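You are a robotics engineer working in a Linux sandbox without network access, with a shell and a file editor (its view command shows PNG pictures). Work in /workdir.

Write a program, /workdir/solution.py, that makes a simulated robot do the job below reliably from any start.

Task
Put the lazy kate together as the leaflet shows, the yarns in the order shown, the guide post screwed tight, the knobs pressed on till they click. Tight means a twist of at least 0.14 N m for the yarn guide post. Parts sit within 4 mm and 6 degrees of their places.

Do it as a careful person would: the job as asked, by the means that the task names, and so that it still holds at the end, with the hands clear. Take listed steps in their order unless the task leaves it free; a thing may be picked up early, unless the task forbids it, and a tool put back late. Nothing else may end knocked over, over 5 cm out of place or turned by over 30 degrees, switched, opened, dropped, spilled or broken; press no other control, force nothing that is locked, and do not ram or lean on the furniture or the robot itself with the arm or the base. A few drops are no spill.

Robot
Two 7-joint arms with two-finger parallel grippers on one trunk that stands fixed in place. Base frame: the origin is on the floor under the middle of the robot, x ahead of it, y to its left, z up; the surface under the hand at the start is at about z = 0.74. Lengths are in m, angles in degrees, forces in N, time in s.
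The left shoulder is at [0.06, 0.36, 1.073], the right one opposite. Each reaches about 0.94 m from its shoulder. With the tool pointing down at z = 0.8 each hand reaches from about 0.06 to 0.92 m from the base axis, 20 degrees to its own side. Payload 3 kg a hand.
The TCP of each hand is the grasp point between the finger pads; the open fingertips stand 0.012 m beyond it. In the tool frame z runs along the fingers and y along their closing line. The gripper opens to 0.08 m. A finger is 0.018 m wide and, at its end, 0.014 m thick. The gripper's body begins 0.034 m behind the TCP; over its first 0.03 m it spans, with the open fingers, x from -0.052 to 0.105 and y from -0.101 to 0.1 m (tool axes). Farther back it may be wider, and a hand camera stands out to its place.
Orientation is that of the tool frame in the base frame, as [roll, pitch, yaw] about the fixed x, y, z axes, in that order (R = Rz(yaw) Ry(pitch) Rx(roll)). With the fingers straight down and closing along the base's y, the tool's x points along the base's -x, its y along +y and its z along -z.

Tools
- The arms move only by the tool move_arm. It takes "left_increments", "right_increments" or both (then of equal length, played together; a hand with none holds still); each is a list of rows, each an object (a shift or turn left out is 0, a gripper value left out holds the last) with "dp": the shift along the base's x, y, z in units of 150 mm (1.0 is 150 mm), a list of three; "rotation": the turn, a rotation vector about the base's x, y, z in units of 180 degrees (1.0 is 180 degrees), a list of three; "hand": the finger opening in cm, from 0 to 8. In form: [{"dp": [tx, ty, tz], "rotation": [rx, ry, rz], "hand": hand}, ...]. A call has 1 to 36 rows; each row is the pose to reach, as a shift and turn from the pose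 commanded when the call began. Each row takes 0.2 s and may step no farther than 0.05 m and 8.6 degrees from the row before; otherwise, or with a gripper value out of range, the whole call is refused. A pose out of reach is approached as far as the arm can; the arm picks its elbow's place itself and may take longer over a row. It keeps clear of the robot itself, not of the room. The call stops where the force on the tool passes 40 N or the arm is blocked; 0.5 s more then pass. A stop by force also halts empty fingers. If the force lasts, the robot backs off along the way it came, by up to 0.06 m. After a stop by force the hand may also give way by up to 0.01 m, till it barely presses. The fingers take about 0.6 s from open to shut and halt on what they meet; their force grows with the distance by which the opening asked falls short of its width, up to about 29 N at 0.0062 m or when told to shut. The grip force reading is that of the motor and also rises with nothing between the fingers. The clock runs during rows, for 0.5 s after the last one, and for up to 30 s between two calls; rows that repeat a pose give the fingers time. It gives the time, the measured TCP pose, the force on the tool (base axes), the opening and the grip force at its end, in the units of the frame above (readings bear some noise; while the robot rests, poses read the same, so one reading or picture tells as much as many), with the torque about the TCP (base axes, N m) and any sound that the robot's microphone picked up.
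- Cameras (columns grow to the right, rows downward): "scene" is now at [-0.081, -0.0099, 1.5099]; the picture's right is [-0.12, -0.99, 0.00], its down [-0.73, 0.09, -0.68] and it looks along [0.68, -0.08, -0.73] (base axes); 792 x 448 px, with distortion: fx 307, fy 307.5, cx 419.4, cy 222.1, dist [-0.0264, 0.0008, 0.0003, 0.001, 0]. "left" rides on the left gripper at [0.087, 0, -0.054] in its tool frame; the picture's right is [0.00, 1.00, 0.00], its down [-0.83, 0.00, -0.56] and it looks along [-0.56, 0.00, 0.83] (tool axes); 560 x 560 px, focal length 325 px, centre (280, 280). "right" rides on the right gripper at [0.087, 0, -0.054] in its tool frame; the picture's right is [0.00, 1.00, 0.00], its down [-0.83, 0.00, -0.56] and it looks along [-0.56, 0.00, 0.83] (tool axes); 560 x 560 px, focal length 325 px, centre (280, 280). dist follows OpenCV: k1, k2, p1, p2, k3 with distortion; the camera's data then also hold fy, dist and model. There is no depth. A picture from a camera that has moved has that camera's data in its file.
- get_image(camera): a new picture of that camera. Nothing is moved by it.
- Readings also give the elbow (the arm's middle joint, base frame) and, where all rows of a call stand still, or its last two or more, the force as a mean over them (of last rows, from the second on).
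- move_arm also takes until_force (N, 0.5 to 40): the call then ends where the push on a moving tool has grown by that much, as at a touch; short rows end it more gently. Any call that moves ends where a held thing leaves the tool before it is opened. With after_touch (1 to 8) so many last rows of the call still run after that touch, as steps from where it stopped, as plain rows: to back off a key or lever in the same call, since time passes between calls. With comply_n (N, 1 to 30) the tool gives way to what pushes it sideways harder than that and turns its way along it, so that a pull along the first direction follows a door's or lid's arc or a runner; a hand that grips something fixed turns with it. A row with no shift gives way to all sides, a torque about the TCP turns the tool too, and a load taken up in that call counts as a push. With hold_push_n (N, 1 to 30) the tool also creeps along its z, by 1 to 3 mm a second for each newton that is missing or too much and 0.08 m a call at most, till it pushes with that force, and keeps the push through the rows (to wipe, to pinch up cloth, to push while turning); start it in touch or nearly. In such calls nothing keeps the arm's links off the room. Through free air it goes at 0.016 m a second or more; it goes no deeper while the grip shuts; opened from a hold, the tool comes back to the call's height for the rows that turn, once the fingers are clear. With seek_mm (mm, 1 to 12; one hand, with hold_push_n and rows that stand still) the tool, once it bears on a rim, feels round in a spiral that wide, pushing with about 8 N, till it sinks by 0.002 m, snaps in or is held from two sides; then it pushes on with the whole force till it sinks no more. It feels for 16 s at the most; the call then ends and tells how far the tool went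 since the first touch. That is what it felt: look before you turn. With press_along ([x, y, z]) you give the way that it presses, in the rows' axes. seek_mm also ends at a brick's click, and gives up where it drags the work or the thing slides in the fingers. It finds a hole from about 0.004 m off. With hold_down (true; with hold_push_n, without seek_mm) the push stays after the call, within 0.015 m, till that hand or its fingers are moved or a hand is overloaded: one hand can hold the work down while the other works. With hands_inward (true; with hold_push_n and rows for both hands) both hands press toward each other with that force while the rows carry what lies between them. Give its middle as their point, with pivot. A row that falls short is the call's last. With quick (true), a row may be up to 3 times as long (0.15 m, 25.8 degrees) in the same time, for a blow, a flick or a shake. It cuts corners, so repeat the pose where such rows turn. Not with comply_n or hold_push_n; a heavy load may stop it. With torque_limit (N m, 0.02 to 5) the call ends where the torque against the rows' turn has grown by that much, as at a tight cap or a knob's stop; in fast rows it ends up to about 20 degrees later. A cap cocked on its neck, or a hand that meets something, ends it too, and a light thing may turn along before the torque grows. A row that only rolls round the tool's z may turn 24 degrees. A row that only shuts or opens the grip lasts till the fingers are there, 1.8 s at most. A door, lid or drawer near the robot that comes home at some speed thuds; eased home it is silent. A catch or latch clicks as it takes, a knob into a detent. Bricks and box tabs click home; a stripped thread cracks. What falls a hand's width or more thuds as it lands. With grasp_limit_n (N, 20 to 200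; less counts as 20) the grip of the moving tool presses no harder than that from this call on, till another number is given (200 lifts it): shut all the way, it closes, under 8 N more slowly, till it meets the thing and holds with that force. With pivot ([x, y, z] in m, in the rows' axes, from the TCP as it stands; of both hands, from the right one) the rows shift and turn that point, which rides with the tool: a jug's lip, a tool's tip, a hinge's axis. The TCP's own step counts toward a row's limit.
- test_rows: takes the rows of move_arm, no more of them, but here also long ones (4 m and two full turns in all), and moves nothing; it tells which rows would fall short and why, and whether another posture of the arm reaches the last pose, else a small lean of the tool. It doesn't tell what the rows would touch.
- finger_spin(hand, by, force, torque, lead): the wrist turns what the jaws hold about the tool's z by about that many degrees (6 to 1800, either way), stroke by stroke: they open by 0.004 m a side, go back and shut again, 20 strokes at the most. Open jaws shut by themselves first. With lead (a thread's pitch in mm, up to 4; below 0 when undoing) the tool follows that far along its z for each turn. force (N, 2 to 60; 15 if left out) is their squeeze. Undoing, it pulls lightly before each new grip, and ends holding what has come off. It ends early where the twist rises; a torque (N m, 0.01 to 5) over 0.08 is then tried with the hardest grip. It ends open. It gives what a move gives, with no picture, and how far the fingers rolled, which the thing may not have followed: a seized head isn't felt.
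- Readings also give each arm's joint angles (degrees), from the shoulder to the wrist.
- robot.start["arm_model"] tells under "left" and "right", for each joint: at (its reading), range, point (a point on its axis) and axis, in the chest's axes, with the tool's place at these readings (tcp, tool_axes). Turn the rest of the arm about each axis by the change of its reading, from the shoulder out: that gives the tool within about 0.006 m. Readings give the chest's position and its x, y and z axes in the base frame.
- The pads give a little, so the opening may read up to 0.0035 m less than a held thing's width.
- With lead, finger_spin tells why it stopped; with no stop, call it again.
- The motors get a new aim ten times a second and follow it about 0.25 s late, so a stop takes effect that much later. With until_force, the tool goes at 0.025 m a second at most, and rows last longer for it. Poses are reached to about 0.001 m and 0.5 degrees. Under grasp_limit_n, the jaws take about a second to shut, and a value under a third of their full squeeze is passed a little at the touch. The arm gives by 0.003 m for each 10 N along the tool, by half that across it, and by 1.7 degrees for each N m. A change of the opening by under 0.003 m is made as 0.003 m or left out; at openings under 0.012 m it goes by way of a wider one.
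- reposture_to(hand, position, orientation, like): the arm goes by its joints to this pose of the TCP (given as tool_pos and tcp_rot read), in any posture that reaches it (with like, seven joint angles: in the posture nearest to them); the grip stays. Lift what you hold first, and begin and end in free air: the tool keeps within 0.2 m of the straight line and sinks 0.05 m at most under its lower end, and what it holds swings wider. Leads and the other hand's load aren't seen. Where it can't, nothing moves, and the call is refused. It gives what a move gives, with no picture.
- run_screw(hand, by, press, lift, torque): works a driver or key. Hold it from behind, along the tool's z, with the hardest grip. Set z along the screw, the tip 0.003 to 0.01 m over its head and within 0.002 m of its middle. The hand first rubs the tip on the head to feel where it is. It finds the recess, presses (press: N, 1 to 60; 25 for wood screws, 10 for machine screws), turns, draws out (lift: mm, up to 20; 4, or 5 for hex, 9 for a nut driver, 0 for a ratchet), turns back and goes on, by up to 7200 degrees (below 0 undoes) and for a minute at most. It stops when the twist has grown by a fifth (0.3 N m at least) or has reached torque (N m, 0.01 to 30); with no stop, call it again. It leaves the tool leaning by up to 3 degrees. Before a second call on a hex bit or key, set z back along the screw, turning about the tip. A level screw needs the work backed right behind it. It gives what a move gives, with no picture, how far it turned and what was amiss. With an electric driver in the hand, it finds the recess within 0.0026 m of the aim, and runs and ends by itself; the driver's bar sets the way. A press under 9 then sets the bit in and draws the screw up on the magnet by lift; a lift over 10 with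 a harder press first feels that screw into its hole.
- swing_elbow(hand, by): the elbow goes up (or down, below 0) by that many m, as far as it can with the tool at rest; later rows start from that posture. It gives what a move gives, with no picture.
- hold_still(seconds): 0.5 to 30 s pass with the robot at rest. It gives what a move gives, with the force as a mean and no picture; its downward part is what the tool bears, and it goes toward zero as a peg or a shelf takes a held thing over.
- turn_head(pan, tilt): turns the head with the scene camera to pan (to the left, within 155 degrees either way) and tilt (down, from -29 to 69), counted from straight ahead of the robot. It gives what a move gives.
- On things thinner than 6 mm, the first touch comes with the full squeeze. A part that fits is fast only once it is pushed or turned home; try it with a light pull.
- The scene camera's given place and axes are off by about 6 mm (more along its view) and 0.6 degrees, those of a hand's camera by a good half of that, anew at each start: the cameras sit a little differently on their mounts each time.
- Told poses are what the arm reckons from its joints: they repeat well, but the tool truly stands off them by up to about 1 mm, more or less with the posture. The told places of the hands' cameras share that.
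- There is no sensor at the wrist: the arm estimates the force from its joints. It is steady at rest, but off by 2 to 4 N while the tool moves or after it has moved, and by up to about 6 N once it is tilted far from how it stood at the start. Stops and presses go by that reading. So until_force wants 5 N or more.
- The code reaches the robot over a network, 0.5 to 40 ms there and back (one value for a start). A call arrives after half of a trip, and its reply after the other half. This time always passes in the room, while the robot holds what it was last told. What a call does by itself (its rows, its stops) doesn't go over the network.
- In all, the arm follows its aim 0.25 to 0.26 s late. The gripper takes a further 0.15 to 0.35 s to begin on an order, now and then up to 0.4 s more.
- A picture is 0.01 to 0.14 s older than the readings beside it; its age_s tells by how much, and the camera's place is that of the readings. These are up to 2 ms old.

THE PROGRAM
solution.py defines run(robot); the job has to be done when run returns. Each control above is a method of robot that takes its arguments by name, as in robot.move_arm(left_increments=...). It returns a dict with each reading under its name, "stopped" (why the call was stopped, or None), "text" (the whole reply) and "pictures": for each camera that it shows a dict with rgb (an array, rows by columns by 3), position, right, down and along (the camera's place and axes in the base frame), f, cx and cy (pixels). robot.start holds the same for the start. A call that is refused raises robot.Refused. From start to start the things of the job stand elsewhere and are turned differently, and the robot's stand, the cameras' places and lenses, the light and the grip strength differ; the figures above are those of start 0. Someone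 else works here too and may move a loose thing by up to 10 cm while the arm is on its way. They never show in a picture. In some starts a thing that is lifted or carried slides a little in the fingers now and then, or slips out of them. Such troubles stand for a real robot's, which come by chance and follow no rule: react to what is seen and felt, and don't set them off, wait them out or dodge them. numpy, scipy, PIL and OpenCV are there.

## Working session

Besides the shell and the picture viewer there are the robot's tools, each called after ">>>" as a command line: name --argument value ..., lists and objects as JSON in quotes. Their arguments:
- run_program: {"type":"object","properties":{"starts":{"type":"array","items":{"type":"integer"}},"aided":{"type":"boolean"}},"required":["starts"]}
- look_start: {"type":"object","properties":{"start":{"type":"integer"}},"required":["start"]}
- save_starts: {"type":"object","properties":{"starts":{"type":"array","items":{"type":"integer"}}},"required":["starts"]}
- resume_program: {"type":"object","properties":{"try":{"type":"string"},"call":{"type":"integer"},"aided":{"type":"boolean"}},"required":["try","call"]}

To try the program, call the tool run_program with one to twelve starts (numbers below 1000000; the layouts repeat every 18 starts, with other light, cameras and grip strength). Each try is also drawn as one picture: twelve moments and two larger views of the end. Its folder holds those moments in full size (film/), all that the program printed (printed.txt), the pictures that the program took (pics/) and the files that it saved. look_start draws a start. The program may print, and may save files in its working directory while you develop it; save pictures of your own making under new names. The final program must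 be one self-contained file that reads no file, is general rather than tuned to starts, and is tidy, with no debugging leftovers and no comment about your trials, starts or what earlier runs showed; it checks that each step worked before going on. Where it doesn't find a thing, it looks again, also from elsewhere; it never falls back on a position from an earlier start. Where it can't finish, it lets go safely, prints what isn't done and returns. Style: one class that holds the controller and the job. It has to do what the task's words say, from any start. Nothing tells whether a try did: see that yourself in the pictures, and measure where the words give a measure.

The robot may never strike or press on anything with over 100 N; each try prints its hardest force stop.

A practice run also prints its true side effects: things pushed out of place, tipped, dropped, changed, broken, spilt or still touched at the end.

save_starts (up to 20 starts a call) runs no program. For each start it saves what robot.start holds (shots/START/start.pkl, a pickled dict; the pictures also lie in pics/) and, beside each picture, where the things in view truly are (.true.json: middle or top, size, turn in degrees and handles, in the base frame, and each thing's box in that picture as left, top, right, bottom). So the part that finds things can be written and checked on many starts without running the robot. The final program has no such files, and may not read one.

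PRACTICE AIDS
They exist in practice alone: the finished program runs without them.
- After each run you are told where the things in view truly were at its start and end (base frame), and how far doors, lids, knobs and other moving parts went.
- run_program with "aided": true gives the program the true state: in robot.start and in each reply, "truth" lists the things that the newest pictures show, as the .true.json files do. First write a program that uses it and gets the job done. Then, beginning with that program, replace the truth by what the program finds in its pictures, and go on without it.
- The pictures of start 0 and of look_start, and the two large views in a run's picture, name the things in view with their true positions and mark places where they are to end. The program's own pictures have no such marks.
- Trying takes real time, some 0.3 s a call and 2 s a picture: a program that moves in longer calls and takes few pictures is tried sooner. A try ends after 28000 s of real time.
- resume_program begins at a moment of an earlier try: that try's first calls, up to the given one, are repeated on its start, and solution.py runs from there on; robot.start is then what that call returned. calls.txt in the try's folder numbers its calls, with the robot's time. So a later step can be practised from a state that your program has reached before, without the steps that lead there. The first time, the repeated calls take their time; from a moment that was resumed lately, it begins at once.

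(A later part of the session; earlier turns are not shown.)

```bash
cd /workdir && wc -l src/*.py && cat src/e_plan.py
```

```text
   113 src/a_head.py
   230 src/b_geom.py
   161 src/c_view.py
   432 src/d_find.py
   535 src/e_plan.py
   732 src/f_job.py
  2203 total


# ---------------------------------------------------------------------------- reach and room
DOWN = np.diag([-1.0, 1.0, -1.0])
LENS = np.array([0.087, 0.0, -0.054])
SIGHT = unit(np.array([-0.56, 0.0, 0.83]))
FULL_STRETCH = 0.715
WIDE_OPEN = 80 * MM
FINGERTIP = 12 * MM
WRIST_RADIUS = 60 * MM
SAFE_Z = TABLE_Z + BOARD_HEIGHT + BOBBIN.length + 8 * MM    # clear of parts wherever they stand


def attitude(yaw, tilt, roll=0.0):
    """The tool's axes; with all angles 0 it points down, and a tilt above 0 raises its camera."""
    return turn("z", yaw) @ turn("y", tilt) @ turn("x", roll) @ DOWN


def easy_yaw(hand, point):
    """The tool's yaw at a point for which the last joint is in the middle of its range."""
    return heading(point - hand.shoulder) - 45.0 * hand.side


def angles_of(hand, tool):
    """Yaw, tilt and roll of the tool, with the yaw counted the way the wrist can turn."""
    axes, easy = tool.R @ DOWN, easy_yaw(hand, tool.p)
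    return np.array([easy + (heading(axes[:, 0]) - easy + 180.0) % 360.0 - 180.0,
                     -np.degrees(np.arcsin(axes[2, 0])), heading(axes[2, :0:-1])])


def to_wrist(hand, tool):
    """The line from the shoulder to the wrist."""
    z = tool.R[:, 2]
    flange = tool.p - 0.207 * z - hand.shoulder
    return flange - 0.088 * unit(flange - (flange @ z) * z)


def stretch(hand, tool):
    return np.linalg.norm(to_wrist(hand, tool))


def elbow_lean(hand):
    """How far the elbow has swung away from its highest place."""
    line = to_wrist(hand, hand.tool)
    return angle_between(np.cross(line, hand.elbow - hand.shoulder), np.cross(line, UP))


def strain(hand, tool):
    """How awkward a pose is for the arm; infinite beyond its range."""
    twist = abs(angles_of(hand, tool)[0] - easy_yaw(hand, tool.p))
    reach = stretch(hand, tool)
    if twist > 157.0 or reach > FULL_STRETCH:
        return np.inf
    line = tool.p - 0.207 * tool.R[:, 2] - hand.shoulder
    side = unit(np.cross(UP, line))
    if tool.R[:, 2] @ unit(np.cross(line, side)) > 0.3 * abs(tool.R[:, 2] @ side) - 0.22:
        return np.inf       # the wrist would have to bend over backward
    backward = tool.R[:, 2] @ unit((hand.shoulder - tool.p) * [1, 1, 0])
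    return (twist / 140.0) ** 4 + max(reach - 0.66, 0.0) / 0.035 + 5.0 * max(backward - 0.4, 0.0)


def effort(hand, tool):
    """How far a pose is from where the hand is now."""
    swing = np.abs(angles_of(hand, tool) - angles_of(hand, hand.tool)).sum()
    return np.linalg.norm(tool.p - hand.tool.p) + swing / 300.0


def much_alike(a, b):
    return np.linalg.norm(a.p - b.p) < 25 * MM and np.linalg.norm(turn_between(a, b)) < 25.0


def within_reach(hand, tool):
    """A pose, drawn toward the shoulder if it is too far for the arm."""
    excess = max(stretch(hand, tool) - FULL_STRETCH, 0.0)
    return shifted(tool, 1.05 * excess * unit((hand.shoulder - tool.p) * [1, 1, 0]))


def sweep(hand, start, goal, step=10 * MM):
    """Closely spaced tool poses that lead from start to goal."""
    a, b = angles_of(hand, start), angles_of(hand, goal)
    count = int(max(np.linalg.norm(goal.p - start.p) / step, np.abs(b - a).sum() / 3.9)) + 1
    return [within_reach(hand, pose(start.p + (goal.p - start.p) * t, attitude(*(a + (b - a) * t))))
            for t in np.arange(1, count + 1) / count]


def path_through(hand, waypoints, step):
    """The poses for the rows of a move, with a pause at each waypoint so that no corner is cut."""
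    path = [hand.tool]
    for goal in waypoints:
        poses = sweep(hand, path[-1], goal, min(step, 10 * MM))
        for this, following in zip(poses, poses[1:]):
            if (np.linalg.norm(following.p - path[-1].p) > step
                    or np.linalg.norm(turn_between(path[-1], following)) > 8.0):
                path.append(this)
        path += [poses[-1]] * 2
    return path[1:]


def rows_for(hand, path):
    """The rows for some poses; their turns grow on smoothly beyond half a circle."""
    rows, last = [], np.zeros(3)
    for tool in path:
        short = turn_between(hand.tool, tool) / 180.0
        last = min((short, short - 2.0 * unit(short)), key=lambda way: np.linalg.norm(way - last))
        rows.append({"dp": ((tool.p - hand.tool.p) / 0.15).tolist(), "rotation": last.tolist()})
    return rows


def stacked(groups):
    return np.vstack([np.zeros((0, 3))] + [points.reshape(-1, 3) for points in groups])


def make_scene(base, board, leaflet, parts):
    """What a hand must keep clear of: level tops with their rims, and points on all else."""
    slabs, holes, points = [], [], [surface(part) for part in parts]
    if base:
        slabs.append((base, BASE_HALF))
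        holes.append(to_world(base, np.vstack([BUSHES, STUD])))
    if board:
        slabs += [(board, BOARD_HALF), (compose(board, pose(RACK_SLOTS[1])), RACK_HALF)]
        holes.append(to_world(board, RACK_SLOTS))
    if leaflet:
        points.append(to_world(leaflet, level_grid((0, 0), LEAFLET_HALF + 5 * MM, 0, 10 * MM)))
    rims = [to_world(frame, rectangle(half, 4 * MM)[0]) for frame, half in slabs]
    return Record(base=base, board=board, leaflet=leaflet, parts=parts, slabs=slabs,
                  rims=stacked(rims), holes=stacked(holes), points=stacked(points))


def without(scene, part, *others):
    """The scene without one part, and with some others."""
    parts = [p for p in scene.parts if p is not part] + list(others)
    return make_scene(scene.base, scene.board, scene.leaflet, parts)


def things_above(scene, height):
    """Points on all things, but only on those rims that are higher than some height."""
    return np.vstack([scene.points, scene.rims[scene.rims[:, 2] > height]])


def room(scene, tool, gap, held=None):
    """The space left between the hand, with what it holds, and the things; -1 if it is too low."""
    boxes = hand_boxes(gap)
    low, high = boxes[:, 0].T, boxes[:, 1].T
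    margins = np.array([1, 1, 1, 1, 2.5, 3, 3, 3, 3, 5, 10]) * MM

    def space(points):
        x, y, z = local = tool.R.T @ (points - tool.p).T
        local = local[:, None, (np.abs(x) < 0.15) & (np.abs(y) < 0.15) & (z < 55 * MM)]
        outside = np.maximum(low[..., None] - local, local - high[..., None]).max(axis=0)
        return (outside - margins[:, None]).min(initial=40 * MM)

    corners = to_world(tool, box_corners(boxes))
    heights = corners[..., 2] - floor_under(scene.slabs, corners) - margins[:, None]
    if heights.min() < 0 or space(scene.rims) < 0:
        return -1.0
    if held is None:
        return space(scene.points)
    part, shape = compose(tool, held), held.shape
    if part.p[2] - drop_of(shape, part.R[:, 2]) < floor_under(scene.slabs, part.p) + 5 * MM:
        return -1.0
    local = to_local(part, np.vstack([scene.points, scene.rims]))
    outside = np.maximum(np.hypot(local[:, 0], local[:, 1]) - shape.radius,
                         np.abs(local[:, 2]) - shape.length / 2)
    return min(space(scene.points), outside.min())


def wrist_is_clear(scene, hand, tool):
    """Whether the forearm's end, which stands off from the tool's axis, keeps clear of things."""
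    line = to_wrist(hand, tool)
    hinge = unit(np.cross(line, tool.R[:, 2]))
    middles = hand.shoulder + line + 70 * MM * np.array([0 * hinge, hinge, -hinge, -unit(line)])
    high = scene.points[scene.points[:, 2] > middles[:, 2].min() - WRIST_RADIUS]
    return bool((np.linalg.norm(high[:, None] - middles, axis=2) > WRIST_RADIUS).all())


def crowding(space):
    """The cost of having so little space; infinite if there is none."""
    return np.inf if space < 0 else 2.0 * np.exp(-space / (4 * MM))


def underside(tool, gap, held=None):
    """The height of the lowest point of the hand and of what it holds."""
    height = to_world(tool, box_corners(hand_boxes(gap)))[..., 2].min()
    if held is None:
        return height
    part = compose(tool, held)
    return min(height, part.p[2] - drop_of(held.shape, part.R[:, 2]))


def lifted(tool, gap, held):
    """A pose raised as far as needed to be clear of parts that have been moved unseen."""
    return shifted(tool, max(SAFE_Z - underside(tool, gap, held), 0.0) * UP)


def route(scene, hand, goal, gap):
    """Waypoints of the lowest clear and safe way to a pose, or None."""
    def clear(tool):
        at_end = min(np.linalg.norm((tool.p - end.p)[:2]) for end in (hand.tool, goal)) < 30 * MM
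        return (underside(tool, gap, hand.held) > SAFE_Z - 6 * MM
                and room(scene, tool, gap, hand.held) >= (near_end if at_end else midway))

    least = min(room(scene, tool, gap, hand.held) for tool in (hand.tool, goal))
    near_end, midway = min(0.7 * least, least, 8 * MM), (24 if hand.held else 12) * MM * (least > 0)
    for height in [None] + list(np.arange(max(hand.tool.p[2], goal.p[2]), 1.16, 0.02)):
        over = [within_reach(hand, pose([*tool.p[:2], height], tool.R))
                for tool in (hand.tool, goal) if height]
        legs = list(zip([hand.tool] + over, over + [goal]))
        if all(clear(tool) for a, b in legs for tool in sweep(hand, a, b)):
            return [b for a, b in legs
                    if b is goal or abs(b.p - a.p).max() > MM or not np.allclose(a.R, b.R)]
    return None


def by_cost(plans):
    return sorted((plan for plan in plans if np.isfinite(plan.cost)), key=lambda plan: plan.cost)


def best_first(plans, further_cost, batch=25):
    """Yield the usable ones of some ranked plans, roughly from the cheapest on.

    further_cost completes a plan. That is slow, so it is done batch by batch.
    """
    def usable():
        for plan in plans:
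            plan.cost += further_cost(plan)
            if np.isfinite(plan.cost):
                yield plan

    source = usable()
    while chosen := by_cost(islice(source, batch)):
        yield from chosen


# ---------------------------------------------------------------------------- plans
# A plan is a record with a cost and the tool poses to go through.
def aimed(target, yaw, tilt, distance):
    """The tool pose whose camera looks at a point from so far away."""
    axes = attitude(yaw, tilt)
    return pose(target - axes @ (distance * SIGHT + LENS), axes)


def overview_plans(hand, target, yaw, tilt, distance):
    """A look from higher up than anything on the board, and looks from near there."""
    for more_yaw, farther in product((0, 15, -15), (0.0, 0.06)):
        tool = aimed(target, yaw + more_yaw, tilt, distance + farther)
        sight = tool.R @ SIGHT
        tool = shifted(tool, sight * max(TABLE_Z + 0.17 - tool.p[2], 0.0) / sight[2])
        yield Record(poses=[within_reach(hand, tool)])


def look_plans(scene, hand, part, radius, earlier):
    """Poses that give a clear, close look at a part from another side than the earlier views."""
    target = part.p

    def further_cost(plan):
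        tool = plan.poses[0]
        line = to_world(tool, LENS) - target
        offsets = things_above(scene, target[2] + 8 * MM) - target
        along = offsets @ unit(line)
        aside = np.linalg.norm(offsets - np.outer(along, unit(line)), axis=1)
        blocking = (along > 0) & (along < np.linalg.norm(line)) & (aside < radius)
        blocking &= np.hypot(offsets[:, 0], offsets[:, 1]) > radius + 5 * MM
        space = min(room(scene, shifted(tool, -drop * UP), WIDE_OPEN) for drop in (0.0, 12 * MM))
        return (crowding(space - 8 * MM) + min(blocking.sum() / 6, 3.0)
                + 10.0 * share_walled_off(scene, target + line, part))

    plans = []
    for yaw, tilt, far in product(range(-135, 136, 15), (-20, -8, 4, 16, 30), (1, 1.3, 1.7, 2.2)):
        tool = aimed(target, easy_yaw(hand, target) + yaw, tilt, far * (0.13 + 1.5 * radius))
        apart = min([angle_between(tool.R @ SIGHT, view.camera.R[:, 2]) for view in earlier] + [45])
        cost = 1.5 * (far - 1) + (45 - apart) / 10 + abs(tilt - 4) / 40
        plans.append(Record(cost=cost + strain(hand, tool) + effort(hand, tool), poses=[tool]))
    return best_first(by_cost(plans), further_cost)


def slant_of(held):
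    """The tool's tilt at which a held part is upright."""
    return np.degrees(np.arctan2(held.R[0, 2], -held.R[2, 2]))


def holding(held, place, yaw, lean=0.0):
    """The tool pose that has a held part standing on a point, leaning so far from upright."""
    hanging = DOWN @ held.R[:, 2]
    axis = turn("z", heading(hanging)) @ turn("y", lean) @ UP
    axes = turn("z", yaw) @ turn_onto(hanging, axis) @ DOWN
    return pose(place + UP * drop_of(held.shape, axis) - axes @ held.p, axes)


def fit_to_insert(held):
    return abs(slant_of(held)) < held.shape.slant and abs(held.R[1, 2]) < 0.2


def opening_for(shape):
    return shape.width + 14 * MM


def clear_above(tool, top):
    """A pose raised so that the fingertips are well above some height."""
    return shifted(tool, UP * max(top + FINGERTIP + 15 * MM - tool.p[2], 20 * MM))


def insert_plans(scene, hand, held, seat):
    """Ways to see a seat from both sides of the held part, and then to lower the part into it."""
    shape, mouth = held.shape, to_world(scene.base, seat.mouth)

    def further_cost(plan):
        over = holding(held, mouth, plan.yaw)
        for plan.depth in np.arange(seat.travel, seat.entry, -2 * MM):
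            home = shifted(over, -plan.depth * UP)
            space = room(scene, home, opening_for(shape))
            if space > 0 or not (shape is PAD or shape is SPINDLE):
                break
        if space <= 0 or not wrist_is_clear(scene, hand, home):
            return np.inf
        aside = over.R[:, 1] * (shape.radius + 20 * MM)
        for rise in np.arange(20 * MM, 0.14, 15 * MM):
            looks = [within_reach(hand, shifted(over, rise * UP + s * aside)) for s in (1, -1)]
            if min(room(scene, p, shape.width, held) for p in sweep(hand, *looks)) > 8 * MM:
                plan.poses = looks + [over, home]
                cost = 0.0 if shape is PAD else crowding(space) + 100.0 * (seat.travel - plan.depth)
                return cost + strain(hand, home) + 10.0 * rise
        return np.inf

    plans = []
    in_line = heading(scene.base.R[:, 1]) - heading(holding(held, mouth, 0.0).R @ held.R[:, 0])
    for turned in range(0, 360, 15) if fit_to_insert(held) else ():
        tool = holding(held, mouth, in_line + turned)
        eyelet_askew = abs(np.sin(np.radians(turned))) if shape is POST else 0.0
        plans.append(Record(cost=strain(hand, tool) + effort(hand, tool) + 30.0 * eyelet_askew,
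                            yaw=in_line + turned))
    return best_first(by_cost(plans), further_cost, 8)


def free_spots(scene, shape):
    """Level places where a part could be stood for a moment."""
    spots = []
    for frame, half in scene.slabs:
        reach = np.maximum(half - 20 * MM, 0.0)
        lines = [np.linspace(-r, r, 1 + int(np.ceil(r / (17 * MM)))) for r in reach]
        grid = to_world(frame, [(x, y, 0.0) for x, y in product(*lines)])
        things = things_above(scene, frame.p[2] + 10 * MM)
        for spot in grid[floor_under(scene.slabs, grid) < frame.p[2] + MM]:
            if (np.linalg.norm((things - spot)[:, :2], axis=1).min() > shape.radius + 22 * MM
                    and np.linalg.norm(scene.holes - spot, axis=1).min() > shape.radius + 12 * MM):
                spots.append(spot)
    return spots


def rest_plans(scene, hand, held, spots, goal):
    """Ways to set a part down, on its foot or else on its side, on the way to a goal."""
    shape = held.shape
    leans = {POST.name: (0, 90), SPINDLE.name: (90,), PAD.name: (0,), BOBBIN.name: (0, 90),
             KNOB.name: (0, 8, 16, 85, 92, 180)}[shape.name]

    def further_cost(plan):
        tool = shifted(plan.tool, plan.spot)
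        plan.poses = [shifted(tool, 25 * MM * UP), tool]
        cost = strain(hand, tool)
        if cost == np.inf or not wrist_is_clear(scene, hand, tool):
            return np.inf
        return cost + crowding(room(scene, tool, opening_for(shape)))

    plans = []
    for lean, yaw in product(leans, range(0, 360, 15)):
        tool = holding(held, 2.5 * MM * UP, yaw, lean)
        lowest = underside(tool, 0.0)
        axis = at_rest(tool.R @ held.R[:, 2])
        rest = pose(UP * drop_of(shape, axis), turn_onto(UP, axis))
        for spot in spots:
            if spot[2] + lowest > TABLE_Z and tool.R[2, 2] < -0.2:
                way = np.linalg.norm(spot - hand.tool.p) + 2.0 * np.linalg.norm(spot - goal)
                plans.append(Record(cost=lean / 16 + 3.0 * way, spot=spot, yaw=yaw, lean=lean,
                                    tool=tool, after=placed(shape, shifted(rest, spot), held.yarn)))
    return best_first(by_cost(plans), further_cost, 100)


def grasp_plans(scene, hand, part, slants, as_ball=False):
    """Ways to take a part with the fingers at these angles to its axis, or to the vertical."""
    shape = part.shape
    top, lying = surface(part)[:, 2].max(), abs(part.R[2, 2]) < 0.5
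    thin = lying and shape is SPINDLE

    def cost_with(plan, gap):
        for shallower in MM * np.arange(12 if thin else 9 if lying else 7):
            tool = shifted(plan.tool, -shallower * plan.tool.R[:, 2])
            space = room(scene, tool, gap)
            if space > 0:
                plan.poses, plan.gap = [clear_above(tool, top), tool], gap
                plan.held = placed(shape, relative(tool, plan.frame), part.yarn)
                if min(room(scene, p, gap) for p in sweep(hand, tool, plan.poses[0])) > 0:
                    return shallower / (4 * MM) + crowding(space)
            elif -1 < space < -6 * MM:
                break
        return np.inf

    def further_cost(plan):
        if not wrist_is_clear(scene, hand, plan.tool):
            return np.inf
        cost = cost_with(plan, opening_for(shape))
        return cost if cost < np.inf else 3.0 + cost_with(plan, shape.width + 8 * MM)

    plans = []
    ends = (0, 180) if shape.reversible and lying else (0,)
    lower = np.array([0, 15, 45, 65, -15, -25] if thin else [0]) * MM
    for end, slant, spin in product(ends, slants, np.arange(0, 360, 7.5 if lying else 15)):
        frame = pose(part.p, part.R @ turn("x", end))
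        axis = UP if as_ball else frame.R[:, 2]
        axes = turn_onto(UP, axis) @ attitude(heading(axis) + spin, slant)
        tilt, roll = angle_between(axes[:, 2], -UP), abs(axes[2, 1])
        along = shape.grip[1] + (shape.grip[0] - shape.grip[1]) * np.cos(np.radians(slant))
        for down in lower if tilt < 50 and roll < (0.52 if lying else 0.3) else ():
            tool = pose(part.p + axis * (along - down - shape.length / 2), axes)
            cost = (angle_between(axes[:, 2], -frame.R[:, 2]) / 15 + (tilt / 35) ** 2
                    + 4.0 * roll + 10.0 * max(roll - 0.3, 0.0) + 30.0 * abs(down))
            plans.append(Record(cost=cost + strain(hand, tool) + effort(hand, tool), tool=tool,
                                frame=frame))
    return best_first(by_cost(plans), further_cost)


def followed_by(grasps, next_plans):
    """Those grasps after which there is a way to go on."""
    onward = {}

    def further_cost(plan):
        grip = (*np.round(plan.held.R[:, 2], 2), *np.round(plan.held.p / (10 * MM)))
        if grip not in onward:
            onward[grip] = min([p.cost for p in islice(next_plans(plan.held), 1)] + [np.inf])
        return onward[grip]

    return best_first(grasps, further_cost)


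def direct_plans(scene, hand, part, seat):
    """Grasps from which this hand can put a part straight into its seat."""
    slants = [s for s in (0, 10, -10, 18, -18, 24, -24, 30, -30, 46, -46, 62, 66, 75, 82)
              if abs(s) < part.shape.slant - 3]
    others = without(scene, part)
    return followed_by(grasp_plans(scene, hand, part, slants),
                       lambda held: insert_plans(others, hand, held, seat))


def staging_plans(scene, hands, hand, held, seat):
    """Ways to set a part down so that it is better placed for being taken again."""
    def onward(plan, taker):
        later = without(scene, None, plan.after)
        if plan.lean < held.shape.slant + 30:
            return direct_plans(later, taker, plan.after, seat)
        return grasp_plans(later, taker, plan.after, (plan.lean - 28, plan.lean - 25))

    verdicts = {}
    goal = to_world(scene.base, seat.middle)
    for plan in rest_plans(scene, hand, held, free_spots(scene, held.shape), goal):
        key = (*plan.spot, *np.round(plan.after.R[:, 2], 1))
        if key not in verdicts:
            verdicts[key] = any(any(onward(plan, taker)) for taker in hands)
        if verdicts[key]:
            yield plan


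def aside_plans(scene, hand, held, blocked):
    """Ways to set a part down on the board, well away from a point where it was in the way."""
    spots = [spot for spot in free_spots(scene, held.shape)
             if spot[2] < scene.board.p[2] + MM and np.linalg.norm(spot - blocked) > 0.17]
    return rest_plans(scene, hand, held, spots, hand.tool.p)


def indirect_plans(scene, hand, part, set_down_plans):
    """Grasps from which this hand can set a part down again."""
    slants = [0, 10, -10, 20, -20, 30, -30, -44, 62, 65, 72, 90, -90, 152, 156, -134]
    grasps = grasp_plans(scene, hand, part, slants)
    if part.shape is KNOB and part.R[2, 2] < 0.97:
        grasps = chain(grasps, grasp_plans(scene, hand, part, range(-28, 29, 4), as_ball=True))
    others = without(scene, part)
    return followed_by(grasps, lambda held: set_down_plans(others, hand, held))


def can_be_gripped(scene, hands, part):
    return any(any(grasp_plans(scene, hand, part, (0, 20, -20, 62, 90))) for hand in hands)


def open_ways(scene, hands, part):
    """Straight shifts that take a part to where it can be gripped, with no step up on the way."""
    skin = surface(part)
    floor = floor_under(scene.slabs, skin).min()

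    def share_in_walls(points):
        return np.mean(floor_under(scene.slabs, points) > floor + 2 * MM)

    rolls = abs(part.R[2, 2]) < 0.5 and part.shape.length > 2 * part.shape.radius
    for direction in np.array(leaning(90, 15)) @ scene.base.R.T:
        if rolls and abs(direction @ part.R[:, 2]) < 0.85:
            continue
        for shift in np.outer(np.arange(10, 320, 10) * MM, direction):
            if share_in_walls(skin + shift) > share_in_walls(skin) + 0.04:
                break
            there = placed(part.shape, shifted(part, shift))
            if can_be_gripped(without(scene, part, there), hands, there):
                yield shift + 20 * MM * direction
                break


def push_plans(scene, hand, part, ways):
    """Strokes of the shut fingertips that push a part along one of these ways."""
    others, skin = without(scene, part), surface(part)
    floor = floor_under(scene.slabs, skin).min()

    def further_cost(plan):
        behind = -np.min((skin - part.p) @ unit(plan.way))
        tool = shifted(plan.tool, (floor + plan.rise - underside(plan.tool, 0.0)) * UP)
        for back in behind + np.arange(12, 40, 3) * MM:
            start = shifted(tool, -back * unit(plan.way))
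            if room(scene, start, 0.0) > 2 * MM:
                plan.poses = [clear_above(start, skin[:, 2].max()), start, shifted(start, plan.way)]
                cost = crowding(room(others, plan.poses[2], 0.0))
                cost += sum(strain(hand, p) for p in plan.poses[1:])
                stroke = sweep(hand, *plan.poses[1:]) if cost < np.inf else ()
                clear = all(wrist_is_clear(others, hand, p) and room(others, p, 0.0) > 0.5 * MM
                            for p in stroke)
                return cost if clear else np.inf
        return np.inf

    plans = []
    thick = part.shape.radius > KNOB.radius     # the fingers' sloping backs would wedge it down
    rises = np.array([3, 11, 19, 26]) * MM
    for way, yaw, tilt, roll in product(ways, range(0, 360, 90), (0, 10, -10, 25, -25, 40, -40),
                                        (0, 15, -15, 22, -22)):
        axes = attitude(heading(way) + yaw, tilt, roll)
        if axes[:, 2] @ unit(way) > (-0.01 if not thick else 0.33 if yaw % 180 else 0.1):
            for aside, rise in product((0, 4, -4, 8, -8, 12, -12), rises):
                cost = abs(aside) / 3 + abs(tilt) / 20 + abs(roll) / 10 + rise / (8 * MM)
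                if rise == rises[0] or floor + rise < part.p[2]:
                    tool = pose(part.p + aside * MM * unit(np.cross(UP, way)), axes)
                    plans.append(Record(cost=cost + np.linalg.norm(way) / (30 * MM), way=way,
                                        rise=rise, tool=tool))
    return best_first(by_cost(plans), further_cost)
```

```bash
cd /workdir && cat dev/build.sh dev/x6.py dev/lg.sh
```

```text
#!/bin/sh
cd /workdir; if [ "$1" = final ]; then cat src/*.py > solution.py; else cat src/*.py dev/debug.py $1 > solution.py; fi; python3 -c "import ast;ast.parse(open('solution.py').read())"; wc -l solution.py
def run(robot):
    A=KateAssembler(robot); install(A,save=True); del SEATS[1:]; out=[]; roll=A.roll; th=A.turn_home; call=A.call
    def tr(h):
        r=robot.get_image(camera=h.name); t=r.get('truth'); t=t.get('things',t) if isinstance(t,dict) else t
        return int(([x['yaw']%180 for x in t if 'post' in x['name']]+[999])[0])
    def c2(c,**k):
        r=call(c,**k)
        if 'crack' in r['text']: out.append('CRACK')
        return r
    def r2(h,d):
        y=tr(h); f=h.force[2]; roll(h,d); out.append(f'{y}({d:+.0f},F{f:.0f}){tr(h)}')
    def t2(h):
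        t=th(h); out.append(f'T{t:.2f}'); return t
    A.roll=r2; A.call=c2; A.turn_home=t2
    A.assemble(); print(' '*2600); print(' '.join(out))
#!/bin/sh
# lg.sh run from-pattern lines
grep -v "^ *$" /workdir/runs/$1/printed.txt | sed -n "/$2/,\$p" | grep -v "   ! \|  base\|exam\|lower:" | sed 's/yNone //; s/, /,/g' | cut -c1-${4:-150} | uniq | head -$3
```

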